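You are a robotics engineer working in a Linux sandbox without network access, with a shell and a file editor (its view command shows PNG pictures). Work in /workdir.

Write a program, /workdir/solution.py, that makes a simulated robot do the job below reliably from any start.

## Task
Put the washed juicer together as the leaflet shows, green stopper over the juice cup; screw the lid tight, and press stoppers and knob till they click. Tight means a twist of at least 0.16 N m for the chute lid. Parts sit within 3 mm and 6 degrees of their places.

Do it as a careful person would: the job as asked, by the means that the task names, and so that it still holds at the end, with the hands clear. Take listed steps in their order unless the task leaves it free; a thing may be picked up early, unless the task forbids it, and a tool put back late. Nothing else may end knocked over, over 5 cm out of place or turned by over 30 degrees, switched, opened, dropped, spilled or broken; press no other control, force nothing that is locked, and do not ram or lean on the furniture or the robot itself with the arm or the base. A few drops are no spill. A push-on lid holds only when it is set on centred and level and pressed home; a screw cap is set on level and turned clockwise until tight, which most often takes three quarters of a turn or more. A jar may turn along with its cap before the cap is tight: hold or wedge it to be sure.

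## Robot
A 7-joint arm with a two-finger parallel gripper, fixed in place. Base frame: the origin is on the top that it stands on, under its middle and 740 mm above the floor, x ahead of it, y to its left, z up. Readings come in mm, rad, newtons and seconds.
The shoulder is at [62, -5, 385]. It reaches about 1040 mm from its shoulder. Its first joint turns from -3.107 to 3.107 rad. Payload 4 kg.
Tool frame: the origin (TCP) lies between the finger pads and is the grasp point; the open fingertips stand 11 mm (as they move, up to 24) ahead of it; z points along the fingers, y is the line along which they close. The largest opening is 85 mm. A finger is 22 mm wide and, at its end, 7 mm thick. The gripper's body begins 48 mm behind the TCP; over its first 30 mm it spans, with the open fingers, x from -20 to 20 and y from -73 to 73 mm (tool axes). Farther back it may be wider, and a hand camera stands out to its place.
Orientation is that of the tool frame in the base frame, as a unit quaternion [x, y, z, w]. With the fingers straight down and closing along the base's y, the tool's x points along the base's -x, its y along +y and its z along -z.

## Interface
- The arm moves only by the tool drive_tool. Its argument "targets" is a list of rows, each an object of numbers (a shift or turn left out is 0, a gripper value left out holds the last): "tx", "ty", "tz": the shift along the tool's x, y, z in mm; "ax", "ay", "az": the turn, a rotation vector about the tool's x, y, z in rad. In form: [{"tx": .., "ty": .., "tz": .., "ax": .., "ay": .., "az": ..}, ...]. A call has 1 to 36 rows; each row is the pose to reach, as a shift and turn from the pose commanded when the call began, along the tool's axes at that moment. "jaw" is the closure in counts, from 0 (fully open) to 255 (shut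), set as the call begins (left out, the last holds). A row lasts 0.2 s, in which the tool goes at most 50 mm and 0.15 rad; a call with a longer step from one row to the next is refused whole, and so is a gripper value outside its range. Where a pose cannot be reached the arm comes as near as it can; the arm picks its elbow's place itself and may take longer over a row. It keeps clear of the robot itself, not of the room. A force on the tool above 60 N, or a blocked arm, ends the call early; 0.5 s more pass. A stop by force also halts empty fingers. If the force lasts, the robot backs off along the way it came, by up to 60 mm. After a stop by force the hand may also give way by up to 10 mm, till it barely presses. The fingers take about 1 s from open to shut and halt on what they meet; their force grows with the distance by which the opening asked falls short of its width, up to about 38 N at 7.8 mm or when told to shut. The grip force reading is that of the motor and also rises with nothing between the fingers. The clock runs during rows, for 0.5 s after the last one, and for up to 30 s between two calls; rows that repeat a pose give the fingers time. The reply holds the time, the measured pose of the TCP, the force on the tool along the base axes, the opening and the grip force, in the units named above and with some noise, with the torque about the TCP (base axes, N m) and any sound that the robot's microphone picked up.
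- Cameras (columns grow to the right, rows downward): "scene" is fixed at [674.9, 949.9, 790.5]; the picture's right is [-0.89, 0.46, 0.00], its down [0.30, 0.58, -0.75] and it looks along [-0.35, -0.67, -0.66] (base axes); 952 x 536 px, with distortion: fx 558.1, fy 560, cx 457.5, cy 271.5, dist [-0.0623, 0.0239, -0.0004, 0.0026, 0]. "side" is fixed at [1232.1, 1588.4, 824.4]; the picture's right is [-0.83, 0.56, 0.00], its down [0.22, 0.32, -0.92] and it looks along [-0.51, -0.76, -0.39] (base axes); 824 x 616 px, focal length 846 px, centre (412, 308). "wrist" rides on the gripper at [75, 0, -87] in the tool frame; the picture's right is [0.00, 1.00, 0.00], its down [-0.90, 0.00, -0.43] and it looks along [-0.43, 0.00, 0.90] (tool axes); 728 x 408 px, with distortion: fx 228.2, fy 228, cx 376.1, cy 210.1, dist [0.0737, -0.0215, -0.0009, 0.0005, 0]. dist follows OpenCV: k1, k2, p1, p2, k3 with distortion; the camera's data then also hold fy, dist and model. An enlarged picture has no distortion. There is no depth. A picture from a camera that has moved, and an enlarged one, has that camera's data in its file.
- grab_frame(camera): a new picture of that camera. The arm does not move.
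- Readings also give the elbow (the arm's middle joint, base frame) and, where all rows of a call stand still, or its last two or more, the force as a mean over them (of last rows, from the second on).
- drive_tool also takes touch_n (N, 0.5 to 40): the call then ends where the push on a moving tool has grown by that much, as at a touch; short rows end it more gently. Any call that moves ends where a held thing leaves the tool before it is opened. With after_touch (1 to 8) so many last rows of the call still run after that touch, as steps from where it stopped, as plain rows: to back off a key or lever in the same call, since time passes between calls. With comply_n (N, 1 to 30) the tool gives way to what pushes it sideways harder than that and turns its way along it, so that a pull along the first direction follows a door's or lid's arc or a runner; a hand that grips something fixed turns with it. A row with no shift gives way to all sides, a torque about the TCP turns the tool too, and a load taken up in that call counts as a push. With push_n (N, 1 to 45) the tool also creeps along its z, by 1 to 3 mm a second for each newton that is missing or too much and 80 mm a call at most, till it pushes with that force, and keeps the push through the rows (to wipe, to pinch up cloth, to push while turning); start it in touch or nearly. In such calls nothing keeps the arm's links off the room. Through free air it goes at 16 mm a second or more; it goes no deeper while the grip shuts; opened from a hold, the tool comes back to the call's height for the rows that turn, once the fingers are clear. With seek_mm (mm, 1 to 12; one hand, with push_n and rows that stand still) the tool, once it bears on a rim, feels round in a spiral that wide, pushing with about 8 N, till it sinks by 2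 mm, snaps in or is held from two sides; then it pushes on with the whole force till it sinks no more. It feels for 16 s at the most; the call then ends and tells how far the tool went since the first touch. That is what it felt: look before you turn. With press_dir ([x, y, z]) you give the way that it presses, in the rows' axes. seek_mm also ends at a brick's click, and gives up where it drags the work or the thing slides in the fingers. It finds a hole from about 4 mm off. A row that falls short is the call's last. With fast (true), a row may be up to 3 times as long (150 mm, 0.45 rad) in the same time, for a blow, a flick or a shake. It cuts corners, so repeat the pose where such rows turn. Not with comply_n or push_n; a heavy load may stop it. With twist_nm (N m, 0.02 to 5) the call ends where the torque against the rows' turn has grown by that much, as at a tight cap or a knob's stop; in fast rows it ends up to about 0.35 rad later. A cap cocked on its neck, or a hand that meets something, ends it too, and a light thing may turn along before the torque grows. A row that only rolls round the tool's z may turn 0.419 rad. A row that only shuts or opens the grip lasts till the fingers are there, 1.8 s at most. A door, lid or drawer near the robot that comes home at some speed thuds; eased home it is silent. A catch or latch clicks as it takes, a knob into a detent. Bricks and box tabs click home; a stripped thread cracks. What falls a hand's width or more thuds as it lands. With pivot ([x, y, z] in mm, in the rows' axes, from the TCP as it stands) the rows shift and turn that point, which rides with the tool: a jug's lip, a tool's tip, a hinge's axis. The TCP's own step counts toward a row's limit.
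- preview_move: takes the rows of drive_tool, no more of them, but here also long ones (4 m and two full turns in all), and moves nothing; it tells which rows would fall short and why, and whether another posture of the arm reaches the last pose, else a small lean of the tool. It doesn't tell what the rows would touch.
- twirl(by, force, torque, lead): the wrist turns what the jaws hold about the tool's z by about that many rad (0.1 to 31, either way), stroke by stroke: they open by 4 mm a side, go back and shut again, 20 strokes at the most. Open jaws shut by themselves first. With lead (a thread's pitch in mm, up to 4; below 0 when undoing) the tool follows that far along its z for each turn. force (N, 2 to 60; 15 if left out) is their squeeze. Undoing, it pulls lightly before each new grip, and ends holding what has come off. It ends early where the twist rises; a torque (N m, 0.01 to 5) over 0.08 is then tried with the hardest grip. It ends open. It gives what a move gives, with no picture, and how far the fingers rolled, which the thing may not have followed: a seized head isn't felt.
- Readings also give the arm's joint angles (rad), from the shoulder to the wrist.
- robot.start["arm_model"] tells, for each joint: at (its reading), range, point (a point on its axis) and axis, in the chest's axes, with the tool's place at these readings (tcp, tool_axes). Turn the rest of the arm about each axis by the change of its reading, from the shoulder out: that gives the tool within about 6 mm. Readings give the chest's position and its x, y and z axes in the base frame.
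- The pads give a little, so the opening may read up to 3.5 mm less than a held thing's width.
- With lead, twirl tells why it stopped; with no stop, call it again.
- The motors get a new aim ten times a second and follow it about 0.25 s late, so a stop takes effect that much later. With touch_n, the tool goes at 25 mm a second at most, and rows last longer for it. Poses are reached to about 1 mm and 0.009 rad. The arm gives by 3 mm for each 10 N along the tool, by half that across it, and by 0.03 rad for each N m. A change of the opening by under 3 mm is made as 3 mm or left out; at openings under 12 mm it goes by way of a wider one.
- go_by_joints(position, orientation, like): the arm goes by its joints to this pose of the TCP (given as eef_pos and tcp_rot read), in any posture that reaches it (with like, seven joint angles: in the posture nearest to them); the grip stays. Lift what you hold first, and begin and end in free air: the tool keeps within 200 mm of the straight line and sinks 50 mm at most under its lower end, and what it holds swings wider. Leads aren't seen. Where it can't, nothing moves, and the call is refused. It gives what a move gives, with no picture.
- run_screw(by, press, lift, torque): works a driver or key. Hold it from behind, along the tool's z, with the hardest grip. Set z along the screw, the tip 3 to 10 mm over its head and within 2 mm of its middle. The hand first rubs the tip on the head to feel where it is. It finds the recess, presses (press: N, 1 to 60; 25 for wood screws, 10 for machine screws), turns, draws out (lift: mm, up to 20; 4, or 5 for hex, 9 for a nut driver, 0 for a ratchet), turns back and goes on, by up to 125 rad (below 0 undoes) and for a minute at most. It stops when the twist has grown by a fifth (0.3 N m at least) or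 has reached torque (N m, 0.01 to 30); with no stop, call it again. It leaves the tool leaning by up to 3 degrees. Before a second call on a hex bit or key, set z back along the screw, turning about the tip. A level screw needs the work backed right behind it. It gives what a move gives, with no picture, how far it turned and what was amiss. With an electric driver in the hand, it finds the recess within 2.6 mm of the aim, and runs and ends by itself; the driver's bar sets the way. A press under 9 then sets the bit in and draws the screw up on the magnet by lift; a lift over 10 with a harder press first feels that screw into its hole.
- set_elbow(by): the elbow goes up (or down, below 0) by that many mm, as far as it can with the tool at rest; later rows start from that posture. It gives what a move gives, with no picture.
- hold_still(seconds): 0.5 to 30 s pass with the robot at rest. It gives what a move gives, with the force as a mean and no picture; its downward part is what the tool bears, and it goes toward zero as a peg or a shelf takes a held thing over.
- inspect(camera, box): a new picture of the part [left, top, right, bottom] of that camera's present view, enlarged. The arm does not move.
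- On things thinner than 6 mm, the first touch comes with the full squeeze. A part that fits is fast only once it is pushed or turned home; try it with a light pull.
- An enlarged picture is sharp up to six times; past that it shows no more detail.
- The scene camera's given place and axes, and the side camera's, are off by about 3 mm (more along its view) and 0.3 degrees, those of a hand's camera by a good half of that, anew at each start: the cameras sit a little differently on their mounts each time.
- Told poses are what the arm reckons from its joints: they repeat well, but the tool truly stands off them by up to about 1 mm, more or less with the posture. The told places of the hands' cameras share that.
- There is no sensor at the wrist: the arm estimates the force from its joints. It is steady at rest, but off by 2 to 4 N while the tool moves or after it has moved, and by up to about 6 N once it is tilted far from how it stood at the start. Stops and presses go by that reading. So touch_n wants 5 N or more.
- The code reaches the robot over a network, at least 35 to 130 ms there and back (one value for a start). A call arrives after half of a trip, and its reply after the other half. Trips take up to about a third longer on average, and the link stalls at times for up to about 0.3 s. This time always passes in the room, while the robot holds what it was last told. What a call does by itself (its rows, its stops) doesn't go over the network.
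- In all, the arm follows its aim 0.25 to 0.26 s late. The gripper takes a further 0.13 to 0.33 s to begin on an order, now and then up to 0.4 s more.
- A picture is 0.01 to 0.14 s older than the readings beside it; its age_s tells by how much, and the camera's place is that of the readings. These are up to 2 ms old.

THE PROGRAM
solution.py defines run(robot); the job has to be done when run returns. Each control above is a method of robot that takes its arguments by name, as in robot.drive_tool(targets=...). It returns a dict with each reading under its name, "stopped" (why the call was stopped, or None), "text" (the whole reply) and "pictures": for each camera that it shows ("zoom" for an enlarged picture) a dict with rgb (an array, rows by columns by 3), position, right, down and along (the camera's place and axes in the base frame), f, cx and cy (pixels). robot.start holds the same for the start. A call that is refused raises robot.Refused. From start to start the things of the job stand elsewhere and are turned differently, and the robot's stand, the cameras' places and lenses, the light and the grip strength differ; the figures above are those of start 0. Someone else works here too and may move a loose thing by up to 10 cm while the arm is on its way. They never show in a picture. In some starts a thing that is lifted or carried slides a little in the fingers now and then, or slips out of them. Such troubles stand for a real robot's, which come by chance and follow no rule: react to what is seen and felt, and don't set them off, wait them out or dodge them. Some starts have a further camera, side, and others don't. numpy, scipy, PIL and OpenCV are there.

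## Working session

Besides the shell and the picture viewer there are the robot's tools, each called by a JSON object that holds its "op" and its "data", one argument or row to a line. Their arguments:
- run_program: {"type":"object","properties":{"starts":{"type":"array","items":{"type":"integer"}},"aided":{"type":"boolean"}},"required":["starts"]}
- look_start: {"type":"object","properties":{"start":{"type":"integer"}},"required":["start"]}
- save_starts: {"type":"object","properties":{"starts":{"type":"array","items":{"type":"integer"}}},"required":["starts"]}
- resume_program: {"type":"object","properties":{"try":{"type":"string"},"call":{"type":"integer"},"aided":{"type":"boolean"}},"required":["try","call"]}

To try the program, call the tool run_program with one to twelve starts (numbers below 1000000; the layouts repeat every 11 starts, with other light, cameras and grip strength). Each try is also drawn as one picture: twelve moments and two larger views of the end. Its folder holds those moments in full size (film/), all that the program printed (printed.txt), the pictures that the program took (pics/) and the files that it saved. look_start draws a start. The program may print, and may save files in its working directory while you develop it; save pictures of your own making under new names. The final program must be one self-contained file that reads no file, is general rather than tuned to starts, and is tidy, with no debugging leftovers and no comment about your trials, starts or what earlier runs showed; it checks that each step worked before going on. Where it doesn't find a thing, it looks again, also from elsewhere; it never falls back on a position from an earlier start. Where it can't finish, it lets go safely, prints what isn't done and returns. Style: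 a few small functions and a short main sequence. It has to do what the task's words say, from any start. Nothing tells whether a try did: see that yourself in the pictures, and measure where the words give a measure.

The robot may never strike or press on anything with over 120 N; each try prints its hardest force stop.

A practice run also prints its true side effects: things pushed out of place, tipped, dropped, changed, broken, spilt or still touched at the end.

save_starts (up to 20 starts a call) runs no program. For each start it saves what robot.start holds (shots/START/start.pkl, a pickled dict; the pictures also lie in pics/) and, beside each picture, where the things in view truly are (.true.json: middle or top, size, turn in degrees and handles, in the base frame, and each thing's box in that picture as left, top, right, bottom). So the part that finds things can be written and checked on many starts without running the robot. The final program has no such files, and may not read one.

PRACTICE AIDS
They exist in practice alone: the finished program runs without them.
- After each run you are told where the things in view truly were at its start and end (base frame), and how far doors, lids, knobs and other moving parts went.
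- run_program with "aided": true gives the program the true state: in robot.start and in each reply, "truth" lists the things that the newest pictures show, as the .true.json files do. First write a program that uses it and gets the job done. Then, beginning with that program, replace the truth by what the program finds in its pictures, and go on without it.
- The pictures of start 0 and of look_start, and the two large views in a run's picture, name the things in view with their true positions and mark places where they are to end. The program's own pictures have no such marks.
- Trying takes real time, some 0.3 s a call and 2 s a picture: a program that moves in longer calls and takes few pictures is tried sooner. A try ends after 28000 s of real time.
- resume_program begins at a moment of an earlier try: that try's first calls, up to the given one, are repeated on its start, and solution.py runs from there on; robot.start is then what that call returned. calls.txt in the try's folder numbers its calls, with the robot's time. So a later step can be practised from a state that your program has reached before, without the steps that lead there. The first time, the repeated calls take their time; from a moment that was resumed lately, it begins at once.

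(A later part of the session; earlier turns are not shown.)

```bash
cd /workdir; cat src/60_fit.py src/75_grasp.py; cat r3.py r4.py dev/lg.sh dev/mkres.sh dev/t_all.py dev/tail_log.py
```

```text
# ---------------------------------------------------------------- fitting shapes to pictures

def edge_offsets(view, pixels, normals, reach):
    """How far along its normal the likeliest edge lies from each pixel, and how clear it is (0 to 1)."""
    steps = np.arange(-np.ceil(2.5 * reach) - 2, np.ceil(2.5 * reach) + 3)
    profiles = sample(view.smooth, pixels[:, None] + steps[:, None] * normals[:, None])
    slopes = length(profiles[:, 2:] - profiles[:, :-2]) / 2
    before, here, after = slopes[:, :-2], slopes[:, 1:-1], slopes[:, 2:]
    clarity = np.where((here > before) & (here >= after), here ** 2 / (here ** 2 + 12), 0)
    best = np.arange(len(pixels)), np.argmax(clarity * np.sqrt(here) * np.exp(-0.5 * (steps[2:-2] / reach) ** 2), 1)
    between = 0.5 * (before - after)[best] / np.minimum((before - 2 * here + after)[best], -1e-6)
    return steps[2:-2][best[1]] + np.clip(between, -0.5, 0.5), clarity[best]


def edge_equations(view, thing, others, pivot, reach):
    """Weighted equations for the turn and shift of a thing about a pivot, and of the camera, that bring its edges onto the picture's."""
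    points, normals, weights = view.outline(thing, others)
    points = carry(thing.frame, points)
    pixels, scale = view.project(points), view.scale(thing.middle)
    reach = max(reach * scale, 1.0)
    offsets, clarity = edge_offsets(view, pixels, normals, reach)
    weights = np.sqrt(view.holds(pixels, 2 + reach) * weights * clarity / (1 + (2 * offsets / reach) ** 2)) / (1.5 + 0.7 * scale)
    seen = carry(inverse(view.camera), points)
    pull = view.f / seen[:, 2:] * np.c_[normals, -np.sum(normals * seen[:, :2], 1) / seen[:, 2]]
    own_pull = pull @ (inverse(view.camera) @ pivot)[:3, :3]
    return np.c_[np.cross(carry(inverse(pivot), points), own_pull), own_pull, -np.cross(seen, pull), -pull, offsets] * weights[:, None]


def refine(thing, views, others, slack, pivot=None, reach=3.0, camera_slack=(0,) * 6):
    """The thing with its edges drawn onto those of the pictures.

    Slack tells how far it may turn about and shift along the pivot's axes; reach, how far off its edges may be."""
    pivot = shift(thing.middle) if pivot is None else pivot
    slack, change, first, arm = np.r_[slack, camera_slack], np.zeros(12), inverse(pivot) @ thing.frame, views[0].arm
    error, views = arm.camera_error, showing(views, thing) or views[:1]
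    for step in np.geomspace(reach, 0.5, 9):
        equations = np.vstack([edge_equations(view, thing, others, pivot @ pose(change[:3], change[3:6]), step) for view in views])
        rates = equations[:, :12] * slack
        change += slack * np.linalg.solve(rates.T @ rates + np.eye(12), rates.T @ equations[:, 12] - change / (slack + 1e-12))
        thing, arm.camera_error = Thing(thing.shape, pivot @ pose(change[:3], change[3:6]) @ first), error @ pose(change[6:9], change[9:])
    return thing


def showing(views, thing):
    return [view for view in views if view.holds(view.project(thing.middle), -0.5 * thing.shape.size * view.scale(thing.middle))]


def tally(view, thing, others, tolerance, offsets, free=None):
    """For each shift of a thing: how much of its edges a picture shows, how much it could show, and the same for its colours."""
    most = 2000 if len(offsets) == 1 else 60
    points, normals, weights = view.outline(thing, others)
    skip = len(points) // most + 1
    x, y, held = view.project_shifted(carry(thing.frame, points[::skip]), offsets, free)
    direction = np.float32(np.round(np.arctan2(normals[::skip, 1], normals[::skip, 0]) / np.pi * 8) % 8)
    misses = lookup(view.edge_distances, x, y + direction * len(view.rgb)) / np.float32(1 + tolerance * view.scale(thing.middle))
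    edges = [(held * np.maximum(0, 1 - misses ** 2)) @ weights[::skip] * skip, held @ weights[::skip] * skip]
    points, colours = thing.shape.patches(carry(inverse(thing.frame), place_of(view.camera)))
    skip = 3 * len(points) // most + 1
    points, colours = carry(thing.frame, points[::skip]), colours[::skip]
    x, y, held = view.project_shifted(points, offsets, free)
    weights = skip * view.shows(points, others) * [1 + 5 * np.hypot(*COLOURS[colour][0][:2]) for colour in colours]
    return np.array(edges + [(held * likeness(lookup(view.tones, x, y), colours)) @ weights, held @ weights])


def rating(tallies):
    """A mark from 0 to 1 for the edges and colours that are borne out; little evidence counts against them."""
    return tallies[0] / (tallies[1] + 10) * np.sqrt(tallies[2] / (tallies[3] + 3))


def agreement(thing, views, others, tolerance=1.5, offsets=np.zeros((1, 3))):
    """How well the pictures bear out a thing when it is shifted by each offset."""
    return rating(sum((tally(view, thing, others, tolerance, offsets) for view in showing(views, thing)), np.zeros((4, len(offsets)))))


def peaks(heat, places, radius, count):
    heat = (heat * (heat == ndimage.maximum_filter(heat, int(radius / 2) + 3))).ravel()
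    best = np.argsort(-heat)[:count]
    return places.reshape(-1, 3)[best[heat[best] > 0.5 * heat.max()]]


def upright_spots(shape, views, others, places, vacant):
    """The places where the pictures look most like the shape standing."""
    tallies = np.zeros((4, *vacant.shape))
    for view in views:
        inside, below = vacant & view.holds(view.project(places + shape.middle), 0), np.r_[place_of(view.camera)[:2], MAT_TOP]
        tallies[:, inside] += tally(view, Thing(shape.core, shift(below)), [], 3, places[inside] - below, view.unexplained(others))
    return peaks(rating(tallies), places, shape.radius, 5)


def coloured_spots(shape, views, others, places, vacant):
    """The places where the pictures show the shape's colour, and edges that cross, which nothing else explains."""
    heat, cover = np.zeros((2, *vacant.shape))
    for view in views:
        free, pixels = view.unexplained(others), view.project(places + Z * min(shape.height / 2, shape.radius))
        window = (int(2 * shape.size * view.f / view.camera[2, 3]) + 1,) * 2
        edges = [cv2.blur(free * (part == 0), window) for part in np.split(view.edge_distances, 8)]
        crossing = np.sqrt(np.maximum(np.max(np.minimum(edges[:4], edges[4:]), 0), 0))
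        heat += view.holds(pixels) * sample(crossing * cv2.blur(free * likeness(view.tones, [shape.colour]), window), pixels)
        cover += view.holds(pixels)
    return peaks(ndimage.gaussian_filter(heat / (cover + 0.5), shape.size / 12) * vacant, places, shape.size, 4)


def turned(core, shape, views):
    """A shape on its core, turned so that the details on its sides match the pictures best, and the same the other way round."""
    details = [Shape(lathe) for lathe in shape.lathes[1:]]
    frames = core.frame @ about(Z, full_turn(150))
    best = max(frames, key=lambda frame: sum(agreement(Thing(detail, frame), views, [core], 4)[0] for detail in details))
    return [Thing(shape, best), Thing(shape, best @ about(Z, np.pi))]


def lying(shape, views, table, spot):
    """The leaning and lying poses near a spot that match the pictures best, roughly."""
    step, levels = 2 + shape.radius / 20, table.levels(spot, shape.size + 15)
    span = step * np.arange(-np.ceil(4 + shape.size / 12), np.ceil(4 + shape.size / 12) + 1)
    offsets = np.transpose(combinations(span, span, levels - levels[0]))
    azimuth, tilt = combinations(full_turn(24), [0.3, 0.6, 0.9, 1.2, np.pi / 2, 1.85, 2.1])
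    found = []
    for turn in [*(about(Z, azimuth) @ about(Y, tilt)), about(Y, np.pi)]:
        frame = shift(np.r_[(spot - carry(turn, shape.middle))[:2], levels[0] - carry(turn, shape.corners)[:, 2].min()]) @ turn
        scores = agreement(Thing(shape, frame), views, [], step, offsets)
        found.append((scores.max(), Thing(shape, shift(offsets[np.argmax(scores)]) @ frame)))
    return [thing for _, thing in sorted(found, key=lambda entry: -entry[0])[:6]]


def settle(thing, views, others, reach=3.0):
    """A loose thing refined; one that stands stays level on its ground."""
    if axis_of(thing.frame)[2] > 0.9999:
        return refine(thing, views, others, (0, 0, 0.1, 5, 5, 0), reach=reach)
    thing = refine(thing, views, others, (0.2, 0.2, 0.2, 5, 5, 2), reach=reach)
    return Thing(thing.shape, thing.frame @ about(Z, np.arctan2(-thing.frame[2, 1], -thing.frame[2, 0]) * thing.shape.round))


def overlap(thing, other):
    depth = -np.min(other.shape.distance(carry(inverse(other.frame) @ thing.frame, thing.shape.skin[0])))
    return depth > 2 or length(thing.middle - other.middle) < 0.8 * other.shape.radius


def best_of(guesses, views, others):
    things = [settle(thing, views, others) for thing in guesses]
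    scored = [(agreement(thing, views, others)[0], thing) for thing in things if not any(overlap(thing, other) for other in others)]
    return max(scored + [(0, None)], key=lambda entry: entry[0])


def search(name, views, table):
    """How well a thing matches the pictures at best, and in which pose."""
    shape, others = SHAPES[name], table.others(name)
    ground = table.vacant_ground(others)
    best = best_of([Thing(shape.core, shift(spot)) for spot in upright_spots(shape, views, others, *ground)], views, others)
    if not shape.round:
        return best_of(turned(best[1], shape, views) if best[1] else [], views, others)
    for spot in coloured_spots(shape, views, others, *ground) if best[0] < SURE else ():
        score, thing = best_of(lying(shape, views, table, spot), views, others)
        best = (score, thing) if score > 1.1 * best[0] else best
        if best[0] > SURE:
            break
    return best


SURE = 0.55

# ---------------------------------------------------------------- the parts, and how to hold them

GAP = 7  # between each open finger and the part
RELEASE, PADS_GIVE, BACK_OFF = 11, 3, 60


@dataclass(frozen=True)
class Grip:
    """The fingers close to this width on a line from low to high, given as (radius, height).

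    At radius 0 they span the part. Otherwise they pinch its wall, coming from the high end."""
    width: float
    low: tuple
    high: tuple
    lean: float = np.pi  # how far the hand may lean against that line
    squeeze: float = 7.5

    @property
    def opened(self):
        return min(self.width + 2 * GAP, FULLY_OPEN)

    @property
    def released(self):
        return min(self.width + RELEASE - 1, FULLY_OPEN)


@dataclass
class Part:
    """Where a part goes, and on which thing. Of its grips the first is the usual one; the others serve when it has toppled."""
    on: str
    at: tuple
    grips: list
    finish: str = ""
    stands: bool = True
    overshoot: float = 4  # how far past its seat it is sent when it is lowered
    push: float = 10  # and how hard at the most


@dataclass
class Move:
    """A way to take a part: the tool's pose in the part's frame, and the part's frame at the end."""
    cost: float = np.inf
    grip: Grip = None
    hold: np.ndarray = None
    goal: np.ndarray = None
    final: bool = True


CUP_GRIPS = [Grip(59, (0, 50), (0, 85), squeeze=6), Grip(57, (0, 2), (0, 50), squeeze=6)]
STOPPER = dict(grips=[Grip(18, (0, 14.5), (0, 25)), Grip(10, (0, 1.5), (0, 12.5))], finish="bridge", stands=False, overshoot=-1.5, push=7)
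PARTS = {  # in the order of the leaflet
    "knob": Part("base", (122, 55, 9), [Grip(25.6, (0, 1), (0, 14))], finish="press"),
    "brush": Part("base", (-122, 55, 8), [Grip(20, (0, 20), (0, 50))]),
    "juice cup": Part("base", (100, 0, 8), CUP_GRIPS),
    "pulp cup": Part("base", (-100, 0, 8), CUP_GRIPS),
    "sieve": Part("juice cup", (0, 0, 64.5), [Grip(59.6, (0, 20), (0, 30)), Grip(49, (0, 6), (0, 17), squeeze=9)]),
    "drum": Part("base", (0, 0, 115.7), [Grip(4.2, (49.7, 25), (49.7, 55), lean=0.45)]),
    "yellow stopper": Part("drum", (-81, 0, 22.5), **STOPPER),
    "green stopper": Part("drum", (81, 0, 22.5), **STOPPER),
    "seal": Part("base", (0, 0, 115.7), [Grip(23.4, (0, 1.5), (0, 18.5), squeeze=5)]),
    "wiper": Part("drum", (0, 0, 3), [Grip(8, (42.4, 53), (42.4, 65), lean=0.8), Grip(9.4, (42.8, 9), (42.8, 0), lean=0.8)]),
    "strainer": Part("drum", (0, 0, 3), [Grip(77.4, (0, 68), (0, 79)), Grip(76, (0, 2), (0, 68), squeeze=6)]),
    "auger": Part("base", (0, 0, 136), [Grip(17.8, (0, 53), (0, 70))]),
    "lid": Part("drum", (0, 0, 46.3), [Grip(40, (0, 87), (0, 112), lean=0, squeeze=40), Grip(40, (0, 87), (0, 112))], finish="screw"),
    "hopper": Part("lid", (0, 0, 85), [Grip(4.3, (27, 23.3), (45, 40.3), lean=0.45), Grip(47, (0, 0), (0, 16))]),
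    "pusher": Part("hopper", (0, 0, -29), [Grip(40, (0, 57), (0, 91)), Grip(32, (0, 3), (0, 54))])}
AWKWARD = 18  # a move that costs more is worth looking for another


@cache
def holds(shape, grip):
    """Tool poses in a part's frame that close on it, each spun about the part's axis in 24 steps, and what speaks against each."""
    (low_radius, low), (radius, high) = grip.low, grip.high
    span = np.hypot(radius - low_radius, high - low)
    leans = [lean for lean in np.arange(-15, 16) * np.pi / 16 if abs(lean) <= grip.lean]
    downs = [-7, -3.5, -1, *np.linspace(0.2, 1, 5) * span]
    lean, down, depth, roll = combinations(leans, downs, [0, 1.5, 3, 5, 8, 12, 16], [0, np.pi] if radius else [0])
    line = shift((0, radius, high)) @ about(X, -np.arctan2(radius - low_radius, high - low))
    tools = line @ shift(-np.outer(down, Z)) @ about(Y, np.pi + lean) @ about(Z, roll) @ shift(np.outer(depth - tip_reach(grip.width), Z))
    touched = carry(inverse(tools) @ line, -np.outer(np.arange(0.25, span, 0.5), Z)) - Z * tip_reach(grip.width)
    on_pad = (abs(touched[..., 0]) < 10.5) & (touched[..., 2] < -0.5) & (touched[..., 2] > -35)
    contact, bite = np.sum(on_pad, 1) / 2, np.max(-touched[..., 2] * on_pad, 1)
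    own = [np.min(shape.distance(carry(tools @ shift(-Z * back), centres)) - radii, 1)
           for back, (centres, radii) in [(0, hand_spheres(grip.width))] + [(back, hand_spheres(grip.opened)) for back in (0, 10, 25, 45)]]
    good = (contact >= 6) & (bite > 2) & (own[0] > (-2.5 if radius else -1)) & (np.min(own[1:], 0) > 2)
    cost = 30 / np.maximum(contact, 1) + 6 / np.maximum(bite, 1) + abs(lean) * (4 if radius else 0.8) + 0.02 * depth
    return about(Z, full_turn(24)) @ tools[good, None], cost[good]


def slant(tools):
    """What speaks against a hand that does not point down, or has one finger above the other."""
    return np.where(tools[..., 2, 2] < 0.06, 0.8 * angle_between(axis_of(tools), -Z) ** 2 + 2 * abs(tools[..., 2, 1]), np.inf)


def awkwardness(table, tools, width, opening, skip):
    """What speaks against tool poses at which the fingers close or open: the slant, the reach, and things in the way."""
    cost, back, gaps = slant(tools), tools @ shift(-Z * BACK_OFF), np.full(tools.shape[:-2], 12.0)
    poses = [(tools, width - PADS_GIVE), (tools, opening), (back, opening), (shift(Z * 60) @ back, opening), (shift(Z * 50) @ tools, width),
             (shift(Z * 20) @ tools, width), (tools @ shift(-Z * 15), opening), (tools @ shift(-Z * 35), opening)]
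    for index, (each, jaw) in enumerate(poses):
        left = np.isfinite(cost) & (gaps > 0.3)
        if left.any():
            gaps[left] = np.minimum(gaps[left], table.clearance(each[left], hand_spheres(jaw), skip))
            cost[left] += table.effort(each[left])[1].min(0) / 2 if index in (0, 2, 4) else 0
    return np.where(gaps > 0.3, cost + 5 / (np.maximum(gaps, 0) + 0.7), np.inf)


def move_with(grip, table, name, start, goal):
    """The best move that takes a part from one frame to another in this grip. A round part may end turned about its axis."""
    (tools, cost), best = holds(SHAPES[name], grip), Move()
    turning = np.zeros((24, 24)) if SHAPES[name].round else np.where(np.eye(24), 0, np.inf)
    at_least = cost + slant(start @ tools).min(1) + slant(goal @ tools).min(1) + 1
    for batch in np.array_split(np.argsort(at_least), len(cost) // 30 + 1):
        if at_least[batch[0]] >= best.cost:
            break
        placing = awkwardness(table, goal @ tools[batch], grip.width, grip.released, name)
        batch, placing = (each[np.isfinite(placing).any(1)] for each in (batch, placing))
        picking = awkwardness(table, start @ tools[batch], grip.width, grip.opened, name)
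        total = cost[batch, None, None] + picking[:, :, None] + placing[:, None, :] + turning
        if total.min(initial=np.inf) < best.cost:
            index, first, last = np.unravel_index(np.argmin(total), total.shape)
            spins = tools[batch[index]]
            best = Move(total.min(), grip, spins[first], goal @ spins[last] @ inverse(spins[first]))
    return best


def best_move(table, name, start, goal):
    best = Move()
    for grip in PARTS[name].grips:
        if best.cost > AWKWARD:
            best = min(best, move_with(grip, table, name, start, goal), key=lambda move: move.cost)
    return best


def resting_places(table, name):
    """Frames for a part, standing and on its side, on free spots of the mat that are easy to reach."""
    shape = SHAPES[name]
    x, y, z = combinations(*(np.arange(50 - half, half - 50, 15) for half in table.half), [MAT_TOP])
    spots = carry(table.mat, np.c_[x, y, z])
    homeward = unit((SHOULDER - spots) * [1, 1, 0])
    room = [thing.distance(spots + up * (Z + homeward)) for thing in table.others(name) for up in (5, 40, 80)]
    room = np.min(room + [box_distance(carry(inverse(table.things["base"].frame), spots)[:, :2], -TRAY_HALF, TRAY_HALF)], 0) - shape.radius
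    marks = np.minimum(room, 70) - 0.2 * abs(length(spots[:, :2] - SHOULDER[:2]) - 480)
    tilts = about(Y, np.radians(np.arange(56, 121))) @ shift(-Z * shape.skin[0][:, 2].mean())
    depths = carry(tilts, shape.corners)[..., 2].min(1)
    on_side = shift(-Z * depths.max()) @ tilts[np.argmax(depths)]
    best = [np.argmax(np.where(side, marks, -np.inf)) for side in (x < 0, x >= 0)]
    headings = np.arctan2(homeward[best, 1], homeward[best, 0]) + np.array([[0.5], [-0.5], [0], [1]]) * np.pi
    return [*shift(spots[best])] * PARTS[name].stands + [*(shift(spots[best]) @ about(Z, headings) @ on_side).reshape(-1, 4, 4)]


def plan(table, name, start, rests):
    """The next move of a part: to its goal if that goes well, else to a rest where it can be taken anew. Its cost counts those after it."""
    best, upright = best_move(table, name, start, goal_of(table, name)), [rest for rest in rests if rest[2, 2] > 0.99]
    log('plan', name, len(rests), round(best.cost, 1))  #dev
    for tried, rest in enumerate(rests):
        if best.cost < AWKWARD + 1.5 * tried:
            break
        move = best_move(table, name, start, rest)
        if move.cost + 3 < best.cost:
            onward = plan(table, name, rest, [] if rest[2, 2] > 0.99 else upright).cost
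            move.cost, move.final = move.cost + min(onward, 60 + 20 * (axis_of(rest) @ axis_of(start) > 0.9) - 10 * rest[2, 2]), False
            log('plan via', len(rests), axis_of(rest), round(move.cost, 1))  #dev
            best = min(best, move, key=lambda move: move.cost)
    return best
#!/bin/bash
sed 's/| q [^|]*//; s/| mF [^|]*//; s/inspe box=[^]]*]/pic/; s/press_dir=[^]]*]//; s/drive targets=/d/; s/ t [0-9.]* |//; s/fast=[A-Za-z]*//' | cut -c1-${1:-200}
#!/bin/bash
# mkres.sh RUN PREV_STATE 'python setup' name1 name2...
run=$1; st=$2; setup=$3; shift 3; names=$(printf "'%s'," "$@")
cat > /workdir/tmp/t_res.py <<EOF
def run(robot):
    arm,table=restore(robot,'/workdir/runs/$run/state_$st.pkl'); T=table.things
    $setup
    try:
        for name in [$names]:
            log('=====',name); fit_part(arm,table,name); save_state(arm,table,name)
        print('done')
    except Trouble as t: print('STOPPED',t)
    arm.stand_clear()
EOF
/workdir/dev/build.sh /workdir/tmp/t_res.py
def run(robot):
    r=Spy(robot); arm=Arm(r); r.arm=arm; to_do=list(PARTS)
    try:
        table=look_over_table(arm)
        log('cam',place_of(arm.camera_error),turn_of(arm.camera_error)*1e3,arm.gains,'mat',table.half,place_of(inverse(table.things['base'].frame)@table.mat))
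        for k,t in table.things.items(): log('found',k,t.middle,axis_of(t.frame))
        save_state(arm,table,'survey')
        while to_do:
            log('=====',to_do[0]); fit_part(arm,table,to_do[0]); save_state(arm,table,to_do.pop(0))
        print('done')
    except Trouble as t: print('STOPPED',t,to_do)
    arm.stand_clear()

# ---- dev
import pickle, time, os
def log(*x):
    with open('log.txt','a') as f: print(*x,file=f)
np.set_printoptions(suppress=True,precision=2,linewidth=200)
def dump(v): return dict(rgb=v.rgb,f=v.f,centre=v.centre,told=v.told,opening=v.opening)
_kept=[0]
def keep(kind,**d):
    _kept[0]+=1; pickle.dump(d,open(f'{kind}_{_kept[0]:02d}.pkl','wb')); log('kept',f'{kind}_{_kept[0]:02d}')
def brief(t):
    t=t.replace('\n',' | ')+' |'
    for k in ('elbow','chest position','chest axes',"joints allow a turn about the tool's z of",'tcp_rot'): t=re.sub(r'\| '+k+r': [^|]*','',t)
    for a,b in (('eef_pos','p'),('joint angles','q'),('grip_width','w'),('gripper_force','gf'),('torque','T'),('mean force','mF'),('force: ','F: '),(': ',' '),
                ("; the commanded pose now lies on the row's line, as far along as the tool got",''),('the force on the tool changed by as much as was asked','TOUCH')): t=t.replace(a,b)
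    return t
KEY={'clear juice cup':'juice cup','black pulp cup':'pulp cup','green froth sieve':'sieve','juicer drum':'drum','orange shaft seal':'seal','grey wiper frame':'wiper','mesh strainer':'strainer','brown auger':'auger','red hopper':'hopper','black pusher':'pusher','mesh brush':'brush','green juice stopper':'green stopper','yellow pulp stopper':'yellow stopper','chute lid':'lid','speed knob':'knob','juicer motor base':'base'}
class Spy:
    def __init__(s,r): s.r=r; s.start=r.start; s.Refused=r.Refused; s.n=0; s.watch=None; s.arm=None; s.true=None
    def resumed(s):
        s.start=dict(s.start); s.start.update({k:v for k,v in s.r.hold_still(seconds=.5).items() if k!='pictures'}); s.start['pictures']=s.r.grab_frame(camera='wrist')['pictures']; return s
    def __getattr__(s,k):
        def f(**kw):
            s.n+=1
            try: r=getattr(s.r,k)(**kw)
            except s.r.Refused as e:
                log(f'#{s.n} {k} REFUSED',e); raise
            o={a:(len(b) if a=='targets' else np.round(b,2) if a=='press_dir' else b) for a,b in kw.items() if a not in('position','orientation','like','camera')}
            extra=''
            if 'eef_pos' not in r and 'heard' in r['text']: log('SOUND',r['text'][:300])
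            for t in r.get('truth') or []:
                if KEY.get(t['name'])==s.watch and k in('inspect','grab_frame'):
                    s.true=t; extra=f"TRUE {t['centre']} tilt {t['tilt']} yaw {t['yaw']}"
                    if s.arm and s.arm.load: extra+=f" true-believed in tool {carry(inverse(s.arm.tool),np.array(t['centre']))-s.arm.load.middle} tilt {57.3*angle_between(axis_of(s.arm.tool@s.arm.load.frame),Z):.1f}"
            log(f'#{s.n}',k[:5],*[f'{a}={b}' for a,b in o.items()],brief(r['text']) if 'eef_pos' in r and k!='preview_move' else r['text'][:150].replace('\n',' ') if k=='preview_move' else '',extra)
            return r
        return f
def outside(robot,point,half=60,camera='scene'):
    p=robot.grab_frame(camera=camera)['pictures'][camera]; v=View(p); c=v.project(np.array(point,float)); h=half*v.scale(np.array(point,float))
    k=p['rgb'].shape[1]/p['rgb'].shape[0]
    return robot.inspect(camera=camera,box=[int(c[0]-h*k),int(c[1]-h),int(c[0]+h*k),int(c[1]+h)])
def save_state(arm,table,name):
    pickle.dump(dict(error=arm.camera_error,gains=arm.gains,mat=table.mat,half=table.half,frames={k:t.frame for k,t in table.things.items()},fitted=table.fitted,call=arm.robot.n),open(f'state_{name}.pkl','wb'))
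    log('STATE',name,'call',arm.robot.n,'cpu',round(time.process_time()))
def restore(robot,path):
    r=Spy(robot).resumed(); arm=Arm(r); r.arm=arm; st=pickle.load(open(path,'rb')); arm.camera_error=st['error']; arm.gains=st['gains']
    table=Table(st['mat'],st.get('half',np.array([450.,180]))); table.things={k:Thing(SHAPES[k],f) for k,f in st['frames'].items()}; table.fitted=st['fitted']
    return arm,tablecat: r3.py: No such file or directory
cat: r4.py: No such file or directory
```

```bash
cd /workdir; ls . dev; cat dev/r3.py dev/r4.py dev/data.py; ls runs | tail -15
```

```text
.:
dev
pics
runs
shots
solution.py
src
start0
tmp

dev:
build.sh
cal0.npy
data.py
e1.py
e2.py
e3.py
e4.py
e5.py
ed.py
fake.py
kin.py
lg.sh
lib0.py
loads.py
meas.py
mkres.sh
mont.py
p1.py
p2.py
p3.py
p4.py
p5.py
p6.py
p7.py
p8.py
pick.py
prof.py
prof1.py
prof2.py
q1.py
q2.py
q3.py
q4.py
q5.py
q6.py
q7.py
r1.py
r2.py
r3.py
r4.py
r5.py
r6.py
r7.py
s1.py
s10.py
s11.py
s12.py
s13.py
s14.py
s2.py
s3.py
s4.py
s5.py
s6.py
s7.py
s8.py
s9.py
t_all.py
t_cached.py
t_prev.py
t_study.py
t_survey.py
t_x.py
tail_log.py
from data import *
def state(run,part):
    st=pickle.load(open(f'/workdir/runs/{run}/state_{part}.pkl','rb'))
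    table=S.Table(st['mat'],st['half']); table.things={k:S.Thing(S.SHAPES[k],f) for k,f in st['frames'].items()}; table.fitted=st['fitted']
    eye=Eye(); eye.camera_error=st['error']; eye.gains=st['gains']
    return table,eye
def joints(run,n):
    for l in open(f'/workdir/runs/{run}/log.txt'):
        if l.startswith(f'#{n} '): return np.array(re.search(r'\| q \[(.*?)\]',l)[1].split(','),float)
if __name__=='__main__':
    table,eye=state('022_start48','pulp cup'); q=joints('022_start48',224); T=S.tool_pose(q); print(T)
    C,R=S.hand_spheres(58.3); P=S.carry(T,C)
    for k,t in table.things.items():
        if k!='sieve':
            d=t.distance(P)-R; i=d.argmin()
            if d[i]<25: print(k,d[i].round(1),C[i],R[i],P[i])
    d=table.room_distance(P)-R; i=d.argmin(); print('room',d[i],C[i],P[i])
    print(S.place_of(S.joint_frames(q)[3:5]))
from r3 import *
def picname(run,n):
    # n-th call of the log -> picture file
    k=0
    for l in open(f'/workdir/runs/{run}/log.txt'):
        if re.match(r'#\d+ (inspe|grab_)',l):
            k+=1
            if l.startswith(f'#{n} '): return sorted(glob.glob(f'/workdir/runs/{run}/pics/*_zoom.png'))[k-1]
def view(run,n,eye):
    v=S.View(pic(picname(run,n)),eye); return v
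if __name__=='__main__':
    run=sys.argv[1]; ims=[cv2.resize(pic(picname(run,int(n)))['rgb'],None,fx=.75,fy=.75,interpolation=cv2.INTER_AREA) for n in sys.argv[2:]]
    sheet(ims,2,'a.png',sys.argv[2:])
import sys,glob,json,pickle,re,numpy as np,cv2,importlib,os,types
from PIL import Image
np.set_printoptions(suppress=True,precision=2,linewidth=200)
def load():
    m=types.ModuleType('S'); sys.modules['S']=m
    src=''.join(open(f).read() for f in sorted(glob.glob('/workdir/src/*.py')))
    open('/workdir/tmp/S_%d.py'%os.getuid(),'w').write(src)
    exec(compile(src,'/workdir/tmp/S_%d.py'%os.getuid(),'exec'),m.__dict__); return m
S=load(); S.log=lambda *a: None
KEY={'clear juice cup':'juice cup','black pulp cup':'pulp cup','green froth sieve':'sieve','juicer drum':'drum','orange shaft seal':'seal','grey wiper frame':'wiper','mesh strainer':'strainer','brown auger':'auger','red hopper':'hopper','black pusher':'pusher','mesh brush':'brush','green juice stopper':'green stopper','yellow pulp stopper':'yellow stopper','chute lid':'lid','speed knob':'knob','juicer motor base':'base'}
def truth(n):
    out={}
    for f in glob.glob(f'/workdir/shots/{n%11}/pics/*.true.json'):
        for t in json.load(open(f))['things']:
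            if t['name'] in KEY: out[KEY[t['name']]]=t
    return out
class Eye:
    def __init__(s): s.camera_error=np.eye(4); s.opening=85.; s.gains=np.ones(3)
def pic(f):
    p=json.load(open(f[:-4]+'.json')); p['rgb']=np.array(Image.open(f).convert('RGB')); return p
def views(run,eye=None,pat='*_zoom.png'):
    eye=eye or Eye()
    return [S.View(pic(f),eye) for f in sorted(glob.glob(f'{run}/pics/{pat}'))]
def survey(n):
    return views(f'/workdir/runs/007_start{n+11}')
def draw(v,things,scale=2,sp=1.5,img=None):
    im=cv2.resize(v.rgb,None,fx=scale,fy=scale,interpolation=cv2.INTER_CUBIC) if img is None else img
    for t in things:
        p,_,w=t.shape.edges(S.carry(S.inverse(t.frame),S.place_of(v.camera)))
        for (x,y),k in zip((v.project(S.carry(t.frame,p))+.5)*scale-.5,w):
            if abs(x)<5000 and abs(y)<5000: cv2.circle(im,(int(round(x*16)),int(round(y*16))),10,(255,0,255) if k>.5 else (0,255,255),-1,cv2.LINE_AA,4)
    return im
def crop(v,t,size=360,things=None,sp=3):
    c=v.project(t.middle); r=max(np.abs(v.project(S.carry(t.frame,t.shape.corners))-c).max()*1.15,10)
    k=size/2/r; M=np.array([[k,0,size/2-k*c[0]],[0,k,size/2-k*c[1]]])
    im=cv2.warpAffine(v.rgb,M,(size,size),flags=cv2.INTER_CUBIC)
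    for u in things if things is not None else [t]:
        p,_,w=u.shape.edges(S.carry(S.inverse(u.frame),S.place_of(v.camera)))
        for (x,y),q in zip(v.project(S.carry(u.frame,p))*k+M[:,2],w):
            if abs(x)<5000 and abs(y)<5000: cv2.circle(im,(int(round(x*16)),int(round(y*16))),12,(255,0,255) if q>.5 else (0,255,255),-1,cv2.LINE_AA,4)
    return im
def sheet(ims,cols,out,labels=None):
    h,w=max(i.shape[0] for i in ims),max(i.shape[1] for i in ims); o=np.zeros((h*((len(ims)+cols-1)//cols),w*cols,3),'u1')
    for i,m in enumerate(ims):
        y,x=i//cols*h,i%cols*w; o[y:y+m.shape[0],x:x+m.shape[1]]=m
        if labels: cv2.putText(o,str(labels[i]),(x+3,y+14),cv2.FONT_HERSHEY_SIMPLEX,.45,(255,255,0),1,cv2.LINE_AA)
    Image.fromarray(o).save('/workdir/pics/'+out)
def undump(d,eye):
    v=S.View.__new__(S.View); v.__dict__.update(d); v.arm=eye; v.size=np.array(v.rgb.shape[1::-1]); return v
def found(n):
    mat,half,F=pickle.load(open(f'/workdir/tmp/found{n}.pkl','rb'))
    table=S.Table(F['base']@S.shift((0,-50,-12)),np.array([450.,180])); table.things={k:S.Thing(S.SHAPES[k],f) for k,f in F.items()}
    j=table.things['juice cup']
    if j.frame[2,2]<0: table.things['juice cup']=S.Thing(j.shape,S.shift(np.r_[j.middle[:2],12]))
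    return table
def studied(s):
    d=pickle.load(open(f'/workdir/runs/008_start{s}/study.pkl','rb')); eye=Eye(); eye.camera_error=d['error']; eye.gains=d['gains']
    table=found(s%11); table.things['base']=S.Thing(S.BASE,d['base'])
    return table,{k:[undump(v,eye) for v in vs] for k,vs in d['views'].items()}
def err(t,th):
    if t is None or th is None: return ''
    c=S.carry(th.frame,th.shape.corners); tilt=np.degrees(S.angle_between(S.axis_of(th.frame),S.Z))
    mid=th.middle; e=mid-t['centre']
    bad=S.length(e[:2])>1.8 or abs(e[2])>2 or abs(tilt-t['tilt'])>3
    return f"e {e.round(1)} tilt {tilt:.0f}/{t['tilt']} low {c[:,2].min():.1f}"+(' BAD' if bad else '')
026_start68
026_start71
026_start73
026_start74
026_start75
027_start60
027_start63
027_start66
027_start67
027_start71
027_start74
027_start75
027_start76
027_start80
027_start81
```

```bash
cd /workdir; for r in runs/027_start*; do echo "== $r"; grep -E "^(aim|down off|pressed|measured|=====)" $r/log.txt | awk '/===== drum/{p=1} /===== wiper/{p=0} p' | cut -c1-150; done | head -190
```

```text
== runs/027_start60
===== drum
aim base [-0.34 -0.27 -0.04]
down off [ 0.45  0.8  -0.63]
measured drum [0.57 0.57 0.57 0.57] [ 0.48 -0.17 -1.89] [ 0.17 -0.21  0.3 ] tilt 0.3
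===== yellow stopper
aim drum [-0.78  1.06 -0.31]
down off [-0.85 -0.16  7.51]
down off [-0.45 -0.46  6.81]
down off [-0.25  0.14  1.71]
measured yellow stopper [0.68 0.68 0.43 0.66] [ 1.43  1.23 -0.44] [-0.44 -0.02  0.  ] tilt 0.4
aim yellow stopper [ 0.14  0.2  -0.03]
pressed yellow stopper 1 [-1.7  1.9 49.9] [ 0.64 -0.15 -2.85]
===== green stopper
aim drum [-0.09  0.01  0.  ]
down off [-0.5   0.28  1.58]
measured green stopper [0.67 0.61 0.66 0.66] [0.08 0.95 0.06] [-0.2   0.03 -0.  ] tilt 0.2
aim green stopper [ 0.18 -0.44 -0.04]
pressed green stopper 1 [-2.2  3.8 37.9] [ 0.23  0.16 -2.65]
===== seal
aim base [-0.33  0.13 -0.01]
down off [0.3  0.27 0.92]
measured seal [0.59 0.57 0.57 0.55] [-0.81  0.31  0.93] [-1.54  0.23 -0.  ] tilt 1.6
== runs/027_start63
===== drum
aim base [1.09 1.34 0.01]
down off [-0.16 -0.1  -0.5 ]
measured drum [0.31 0.44 0.26 0.55] [ 1.92 -1.63 -3.29] [-0.69  0.06 -0.79] tilt 0.7
aim base [ 0.28 -0.39 -0.03]
down off [ 0.65  0.09 -1.72]
measured drum [0.53 0.5  0.52 0.53] [ 0.03 -0.37 -0.1 ] [ 0.06  0.   -1.52] tilt 0.1
===== yellow stopper
aim drum [ 1.01 -0.38 -0.14]
down off [ 0.15 -0.28  2.06]
measured yellow stopper [0.61 0.61 0.61 0.6 ] [ 0.33 -1.18  1.56] [-0.24 -0.18 -0.  ] tilt 0.3
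aim yellow stopper [-0.17 -0.23  0.02]
pressed yellow stopper 1 [-0.6 -5.5 39.4] [ 0.12  0.34 -3.05]
===== green stopper
aim drum [-0.42  0.06 -0.24]
down off [-0.34  0.2   1.12]
measured green stopper [0.67 0.61 0.7  0.66] [-1.27 -0.23  0.31] [-0.34  0.17  0.  ] tilt 0.4
aim green stopper [ 0.34 -0.09  0.03]
pressed green stopper 1 [-2.   1.7 48.2] [ 0.48  0.5  -3.15]
===== seal
aim base [1.27 1.29 0.03]
down off [-0.42  0.07 31.53]
down off [-0.42  0.17  0.63]
measured seal [0.42 0.41 0.42 0.38] [ 0.76 -0.78 -1.31] [ 0.35  0.31 -0.  ] tilt 0.5
== runs/027_start66
===== drum
aim base [-0.    1.64 -0.05]
down off [-0.27  0.35 -0.52]
measured drum [0.4  0.42 0.38 0.41] [ 0.69  0.07 -1.05] [0.14 0.04 0.57] tilt 0.1
===== yellow stopper
aim drum [ 1.85  0.07 -0.22]
down off [-0.25 -0.12  1.8 ]
measured yellow stopper [0.53 0.52 0.54 0.53] [-0.34 -2.41 -0.38] [-0.23 -0.08 -0.  ] tilt 0.2
aim yellow stopper [-0.96  0.56  0.08]
pressed yellow stopper 1 [ 0.   1.2 45.8] [ 0.95 -0.7  -2.65]
===== green stopper
down off [-0.06  0.63  1.97]
aim drum [-0.99 -0.57  0.22]
down off [0.06 0.15 1.3 ]
measured green stopper [0.58 0.5  0.57 0.58] [-0.02  1.92  1.59] [-0.04  0.37 -0.  ] tilt 0.4
aim green stopper [-0.12  0.01  0.01]
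pressed green stopper 1 [-1.8  4.5 41.2] [ 0.43 -0.04 -3.35]
===== seal
aim base [-0.39  0.19 -0.01]
down off [ 0.65  0.06 -1.11]
measured seal [0.42 0.31 0.43 0.4 ] [-0.07  0.61  0.64] [-0.14  0.81 -0.  ] tilt 0.8
== runs/027_start67
===== drum
aim base [-0.12  0.12 -0.05]
down off [ 0.33  0.07 -0.51]
measured drum [0.59 0.59 0.59 0.59] [ 0.21  0.52 -1.02] [ 0.24 -0.    1.12] tilt 0.2
===== yellow stopper
aim drum [ 0.3   0.76 -0.6 ]
down off [ 0.22 -0.67  1.67]
measured yellow stopper [0.67 0.67 0.67 0.67] [ 0.39  0.39 -0.41] [-0.14 -0.08 -0.  ] tilt 0.2
aim yellow stopper [ 0.22 -0.13 -0.01]
pressed yellow stopper 1 [-3.2 -1.6 45. ] [ 0.23  0.17 -2.95]
===== green stopper
aim drum [-0.06 -0.05  0.  ]
down off [-0.02  0.06  1.3 ]
measured green stopper [0.74 0.74 0.73 0.73] [-0.18  0.25  0.17] [0.18 0.23 0.  ] tilt 0.3
aim green stopper [-0.13 -0.08 -0.01]
pressed green stopper 0 [ 2.2  1.4 51.5] [ 0.51 -0.41 -3.05]
aim green stopper [-1.49  0.93 -0.05]
pressed green stopper 1 [ 5.6  2.9 40.8] [-0.41  0.25 -2.48]
===== seal
aim base [-0.04  0.1   0.01]
down off [ 0.29 -0.14  0.46]
measured seal [0.59 0.57 0.6  0.56] [0.16 0.18 0.52] [ 0.16 -2.28  0.  ] tilt 2.3
== runs/027_start71
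===== drum
aim base [-0.15 -1.91 -0.03]
down off [ 0.7  -0.03 -0.66]
measured drum [0.43 0.4  0.35 0.45] [-2.47 -0.66  0.65] [-0.32 -0.11  0.65] tilt 0.3
===== yellow stopper
aim drum [-0.14  0.07  0.05]
down off [0.46 0.33 1.25]
measured yellow stopper [0.51 0.5  0.49 0.52] [-0.52 -1.13  1.28] [0.37 0.17 0.  ] tilt 0.4
aim yellow stopper [-0.67  0.25 -0.  ]
pressed yellow stopper 1 [-3.1 -3.2 38.5] [ 0.54 -0.17 -3.65]
===== green stopper
aim drum [ 0.49 -0.07  0.  ]
down off [-0.55  1.48 10.23]
down off [-0.25  0.28  9.43]
down off [0.25 1.88 2.73]
measured green stopper [0.3  0.27 0.26 0.35] [ 0.35 -0.43  0.42] [-0.08 -0.12  0.  ] tilt 0.1
aim green stopper [-0.03 -0.41 -0.03]
pressed green stopper 0 [ -4.9 -10.1  43.9] [ -1.18  -1.91 -10.15]
aim green stopper [-0.03 -0.33 -0.03]
pressed green stopper 0 [ -5.6 -10.6  41.5] [-1.13 -1.57 -9.68]
aim green stopper [ 0.28 -0.09 -0.01]
pressed green stopper 0 [ -3.8 -10.6  39.1] [-1.66 -2.34 -9.61]
measured green stopper [0.28 0.25 0.25 0.41] [ 0.29 -1.2  -0.3 ] [-0.15 -0.13 -0.  ] tilt 0.2
measured green stopper [0.22 0.3  0.2  0.36] [-0.25 -1.48 -8.24] [-0.19  0.15  0.  ] tilt 0.2
measured green stopper [0.17 0.17 0.2  0.34] [ 0.79 -0.98  4.82] [ 0.01 -0.31 -0.  ] tilt 0.3
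measured green stopper [0.19 0.19 0.17 0.37] [ 0.72 -1.95  1.53] [ 0.05 -0.03  0.  ] tilt 0.1
measured green stopper [0.24 0.26 0.21 0.37] [-0.76 -2.05 -1.76] [0.43 0.01 0.  ] tilt 0.4
measured green stopper [0.24 0.29 0.2  0.32] [-0.71 -0.93 -1.09] [0.28 0.04 0.  ] tilt 0.3
aim green stopper [-0.22  0.24  0.01]
pressed green stopper 0 [ 3.8 -8.1 38.8] [ 1.66 -0.69 -9.05]
aim green stopper [-0.76 -0.12  0.05]
pressed green stopper 0 [ 6.4 -4.9 41.4] [-0.14  1.   -9.38]
aim green stopper [-0.93  0.27  0.06]
pressed green stopper 0 [ 3.3 -5.5 37. ] [-0.26  1.37 -9.21]
measured green stopper [0.34 0.4  0.28 0.39] [ 0.89  0.3  -9.44] [ 0.34 -0.07  0.  ] tilt 0.3
measured green stopper [0.3  0.38 0.28 0.45] [-0.77 -0.61 -4.68] [0.17 0.33 0.  ] tilt 0.4
aim green stopper [ 0.12  0.8  -0.  ]
pressed green stopper 0 [-3.  -7.2 38.8] [-0.19  0.34 -9.05]
aim green stopper [0.18 0.28 0.01]
pressed green stopper 0 [-5.1 -5.3 44.7] [ 0.8   0.98 -9.68]
aim green stopper [-0.36  0.79 -0.03]
pressed green stopper 0 [-6.6 -2.6 45.7] [ 0.93  0.75 -9.61]
measured green stopper [0.21 0.21 0.16 0.37] [ 1.29 -0.56  0.27] [-0.09  0.08 -0.  ] tilt 0.1
measured green stopper [0.17 0.19 0.16 0.34] [ 0.7  -1.74 -0.59] [ 0.02 -0.03 -0.  ] tilt 0.0
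== runs/027_start74
===== drum
aim base [-0.18 -0.03 -0.02]
down off [ 0.19 -0.13 -0.9 ]
measured drum [0.57 0.57 0.56 0.57] [ 0.67 -0.14 -1.65] [ 0.13 -0.16 -0.46] tilt 0.2
===== yellow stopper
aim drum [-0.43  1.34 -0.66]
down off [0.4  0.11 5.33]
down off [-0.5   0.11  1.33]
measured yellow stopper [0.64 0.64 0.43 0.65] [ 1.22  0.17 -0.18] [-0.32  0.07 -0.  ] tilt 0.3
aim yellow stopper [ 0.01  0.34 -0.03]
pressed yellow stopper 1 [-4.  -3.6 39.9] [ 0.14  0.62 -3.05]
===== green stopper
aim drum [-0.63  1.73 -0.57]
down off [0.58 0.16 0.91]
measured green stopper [0.67 0.67 0.69 0.7 ] [ 0.78 -0.68 -1.42] [ 0.05  0.38 -0.  ] tilt 0.4
aim green stopper [-0.3  -0.48 -0.02]
pressed green stopper 1 [ 0.5  3.5 38.6] [ 0.37  0.01 -3.45]
===== seal
aim base [ 0.24 -0.3  -0.03]
down off [ 0.06 -0.74  1.21]
measured seal [0.53 0.51 0.54 0.5 ] [-0.34 -0.65  0.01] [-2.1  -1.54  0.  ] tilt 2.6
== runs/027_start75
===== drum
aim base [-0.02 -0.12 -0.02]
down off [ 0.1   0.12 -0.58]
measured drum [0.57 0.57 0.42 0.57] [-0.89 -0.98 -1.82] [ 0.08  0.01 -0.26] tilt 0.1
===== yellow stopper
aim drum [-1.57  0.67 -0.66]
down off [-0.17  0.7   1.65]
measured yellow stopper [0.64 0.64 0.42 0.64] [ 0.13 -0.24 -0.46] [-0.23 -0.05  0.  ] tilt 0.2
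aim yellow stopper [ 0.01  0.22 -0.  ]
pressed yellow stopper 1 [-1.1 -7.3 52.5] [ 0.83 -0.26 -3.15]
===== green stopper
down off [ 0.77 -0.48  1.7 ]
aim drum [ 0.21 -0.44  0.03]
down off [0.29 0.93 8.12]
down off [-0.11  0.83  1.22]
measured green stopper [0.7  0.7  0.7  0.71] [ 0.11 -0.56 -0.05] [ 0.05  0.01 -0.  ] tilt 0.0
aim green stopper [-0.12  0.21  0.03]
pressed green stopper 1 [-3.4  2.5 37. ] [ 0.71  0.55 -2.55]
===== seal
aim base [ 0.06 -0.19 -0.02]
down off [-0.43  0.05  0.33]
measured seal [0.43 0.43 0.43 0.42] [-0.75 -0.33 -1.5 ] [-0.63  0.32  0.  ] tilt 0.7
== runs/027_start76
===== drum
aim base [ 0.38 -0.05 -0.03]
down off [ 0.15 -0.44 -0.83]
measured drum [0.57 0.57 0.57 0.57] [ 0.36 -0.82 -1.35] [-0.04  0.07  1.04] tilt 0.1
===== yellow stopper
aim drum [-0.12 -0.25 -0.11]
```

```bash
cd /workdir; grep -E "^cam|^found base|^STATE" runs/027_start71/log.txt; grep -nE "TRUE" runs/027_start71/log.txt | awk -F'TRUE' '{print substr($1,1,12), $2}' | sed -n 30,60p; cat runs/027_start71/printed.txt | head -40; ls runs/027_start71 | head -40
```

```text
cam [-0.07 -0.92  0.37] [ 1.55 -2.28  0.68] [1.3  1.26 1.24] mat [448.72 179.02] [ -1.54 -49.99 -12.  ]
found base [351.17 147.58  88.  ] [0. 0. 1.]
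STATE survey call 31 cpu 118
STATE knob call 68 cpu 129
STATE brush call 97 cpu 142
STATE juice cup call 125 cpu 151
STATE pulp cup call 155 cpu 160
STATE sieve call 185 cpu 172
STATE drum call 213 cpu 184
STATE yellow stopper call 256 cpu 207
189:#127 ins  [396.0, -100.0, 55.0] tilt 0 yaw -104.0
191:#129 ins  [396.0, -100.0, 55.0] tilt 0 yaw -104.0
195:#131 ins  [396.0, -100.0, 55.0] tilt 0 yaw -104.0
197:#132 ins  [396.0, -100.0, 55.0] tilt 0 yaw -104.0
205:#139 ins  [395.0, -99.0, 55.0] tilt 0 yaw -104.0 true-believed in tool [ 0.3   0.45 -0.5 ] tilt 0.0
211:#144 ins  [350.0, 48.0, 93.0] tilt 0 yaw 91.0 true-believed in tool [0.48 0.13 0.42] tilt 0.3
213:#145 ins  [351.0, 48.0, 93.0] tilt 0 yaw 91.0 true-believed in tool [0.98 0.99 0.41] tilt 0.3
223:#152 ins  [351.0, 47.0, 63.0] tilt 0 yaw 91.0
226:#155 ins  [351.0, 47.0, 63.0] tilt 0 yaw 91.0
232:#157 ins  [434.0, 519.0, 27.0] tilt 0 yaw -165.0
234:#159 ins  [434.0, 519.0, 27.0] tilt 0 yaw -165.0
238:#161 ins  [434.0, 519.0, 27.0] tilt 0 yaw -165.0
240:#162 ins  [434.0, 519.0, 27.0] tilt 0 yaw -165.0
248:#169 ins  [434.0, 519.0, 27.0] tilt 0 yaw -165.0 true-believed in tool [1.99 0.5  0.2 ] tilt 0.5
254:#174 ins  [353.0, 245.0, 128.0] tilt 0 yaw -50.0 true-believed in tool [ 1.47 -0.43  0.21] tilt 0.2
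256:#175 ins  [353.0, 245.0, 128.0] tilt 0 yaw -50.0 true-believed in tool [ 1.47 -0.43  0.21] tilt 0.2
267:#183 ins  [352.0, 246.0, 100.0] tilt 0 yaw -51.0
269:#185 ins  [352.0, 246.0, 100.0] tilt 0 yaw -51.0
275:#187 ins  [276.0, -167.0, 40.0] tilt 0 yaw 99.0
277:#189 ins  [276.0, -167.0, 40.0] tilt 0 yaw 99.0
283:#193 ins  [276.0, -167.0, 40.0] tilt 0 yaw 99.0
285:#194 ins  [276.0, -167.0, 40.0] tilt 0 yaw 99.0
293:#201 ins  [275.0, -167.0, 40.0] tilt 0 yaw 100.0 true-believed in tool [-0.12 -0.48 -0.37] tilt 0.1
297:#204 ins  [351.0, 148.0, 195.0] tilt 0 yaw 91.0 true-believed in tool [ 0.69 -0.17 -0.23] tilt 0.2
299:#205 ins  [351.0, 148.0, 195.0] tilt 0 yaw 91.0 true-believed in tool [ 0.69 -0.17 -0.23] tilt 0.2
308:#211 ins  [352.0, 146.0, 155.0] tilt 0 yaw 91.0
310:#213 ins  [352.0, 146.0, 155.0] tilt 0 yaw 91.0
316:#215 ins  [483.0, 218.0, 21.0] tilt 90 yaw -142.0
320:#219 ins  [483.0, 218.0, 21.0] tilt 90 yaw -142.0
322:#221 ins  [483.0, 218.0, 21.0] tilt 90 yaw -142.0
326:#223 ins  [483.0, 218.0, 21.0] tilt 90 yaw -142.0
green stopper: it has not clicked
green stopper: it has moved
green stopper: it has moved
green stopper: the fingers closed to 2.8 mm
green stopper: the fingers closed to 1.6 mm
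green stopper: the fingers closed to 1.6 mm
green stopper: it has not clicked
green stopper: the fingers closed to 10.4 mm
green stopper: it has not clicked
green stopper: it has moved
green stopper: it has moved
STOPPED the green stopper does not go into its place ['green stopper', 'seal', 'wiper', 'strainer', 'auger', 'lid', 'hopper', 'pusher']
calls.txt
film
film.png
load_01.pkl
load_02.pkl
load_03.pkl
load_04.pkl
load_05.pkl
load_06.pkl
load_07.pkl
load_08.pkl
log.txt
pics
printed.txt
solution.py
state_brush.pkl
state_drum.pkl
state_juice cup.pkl
state_knob.pkl
state_pulp cup.pkl
state_sieve.pkl
state_survey.pkl
state_yellow stopper.pkl
```

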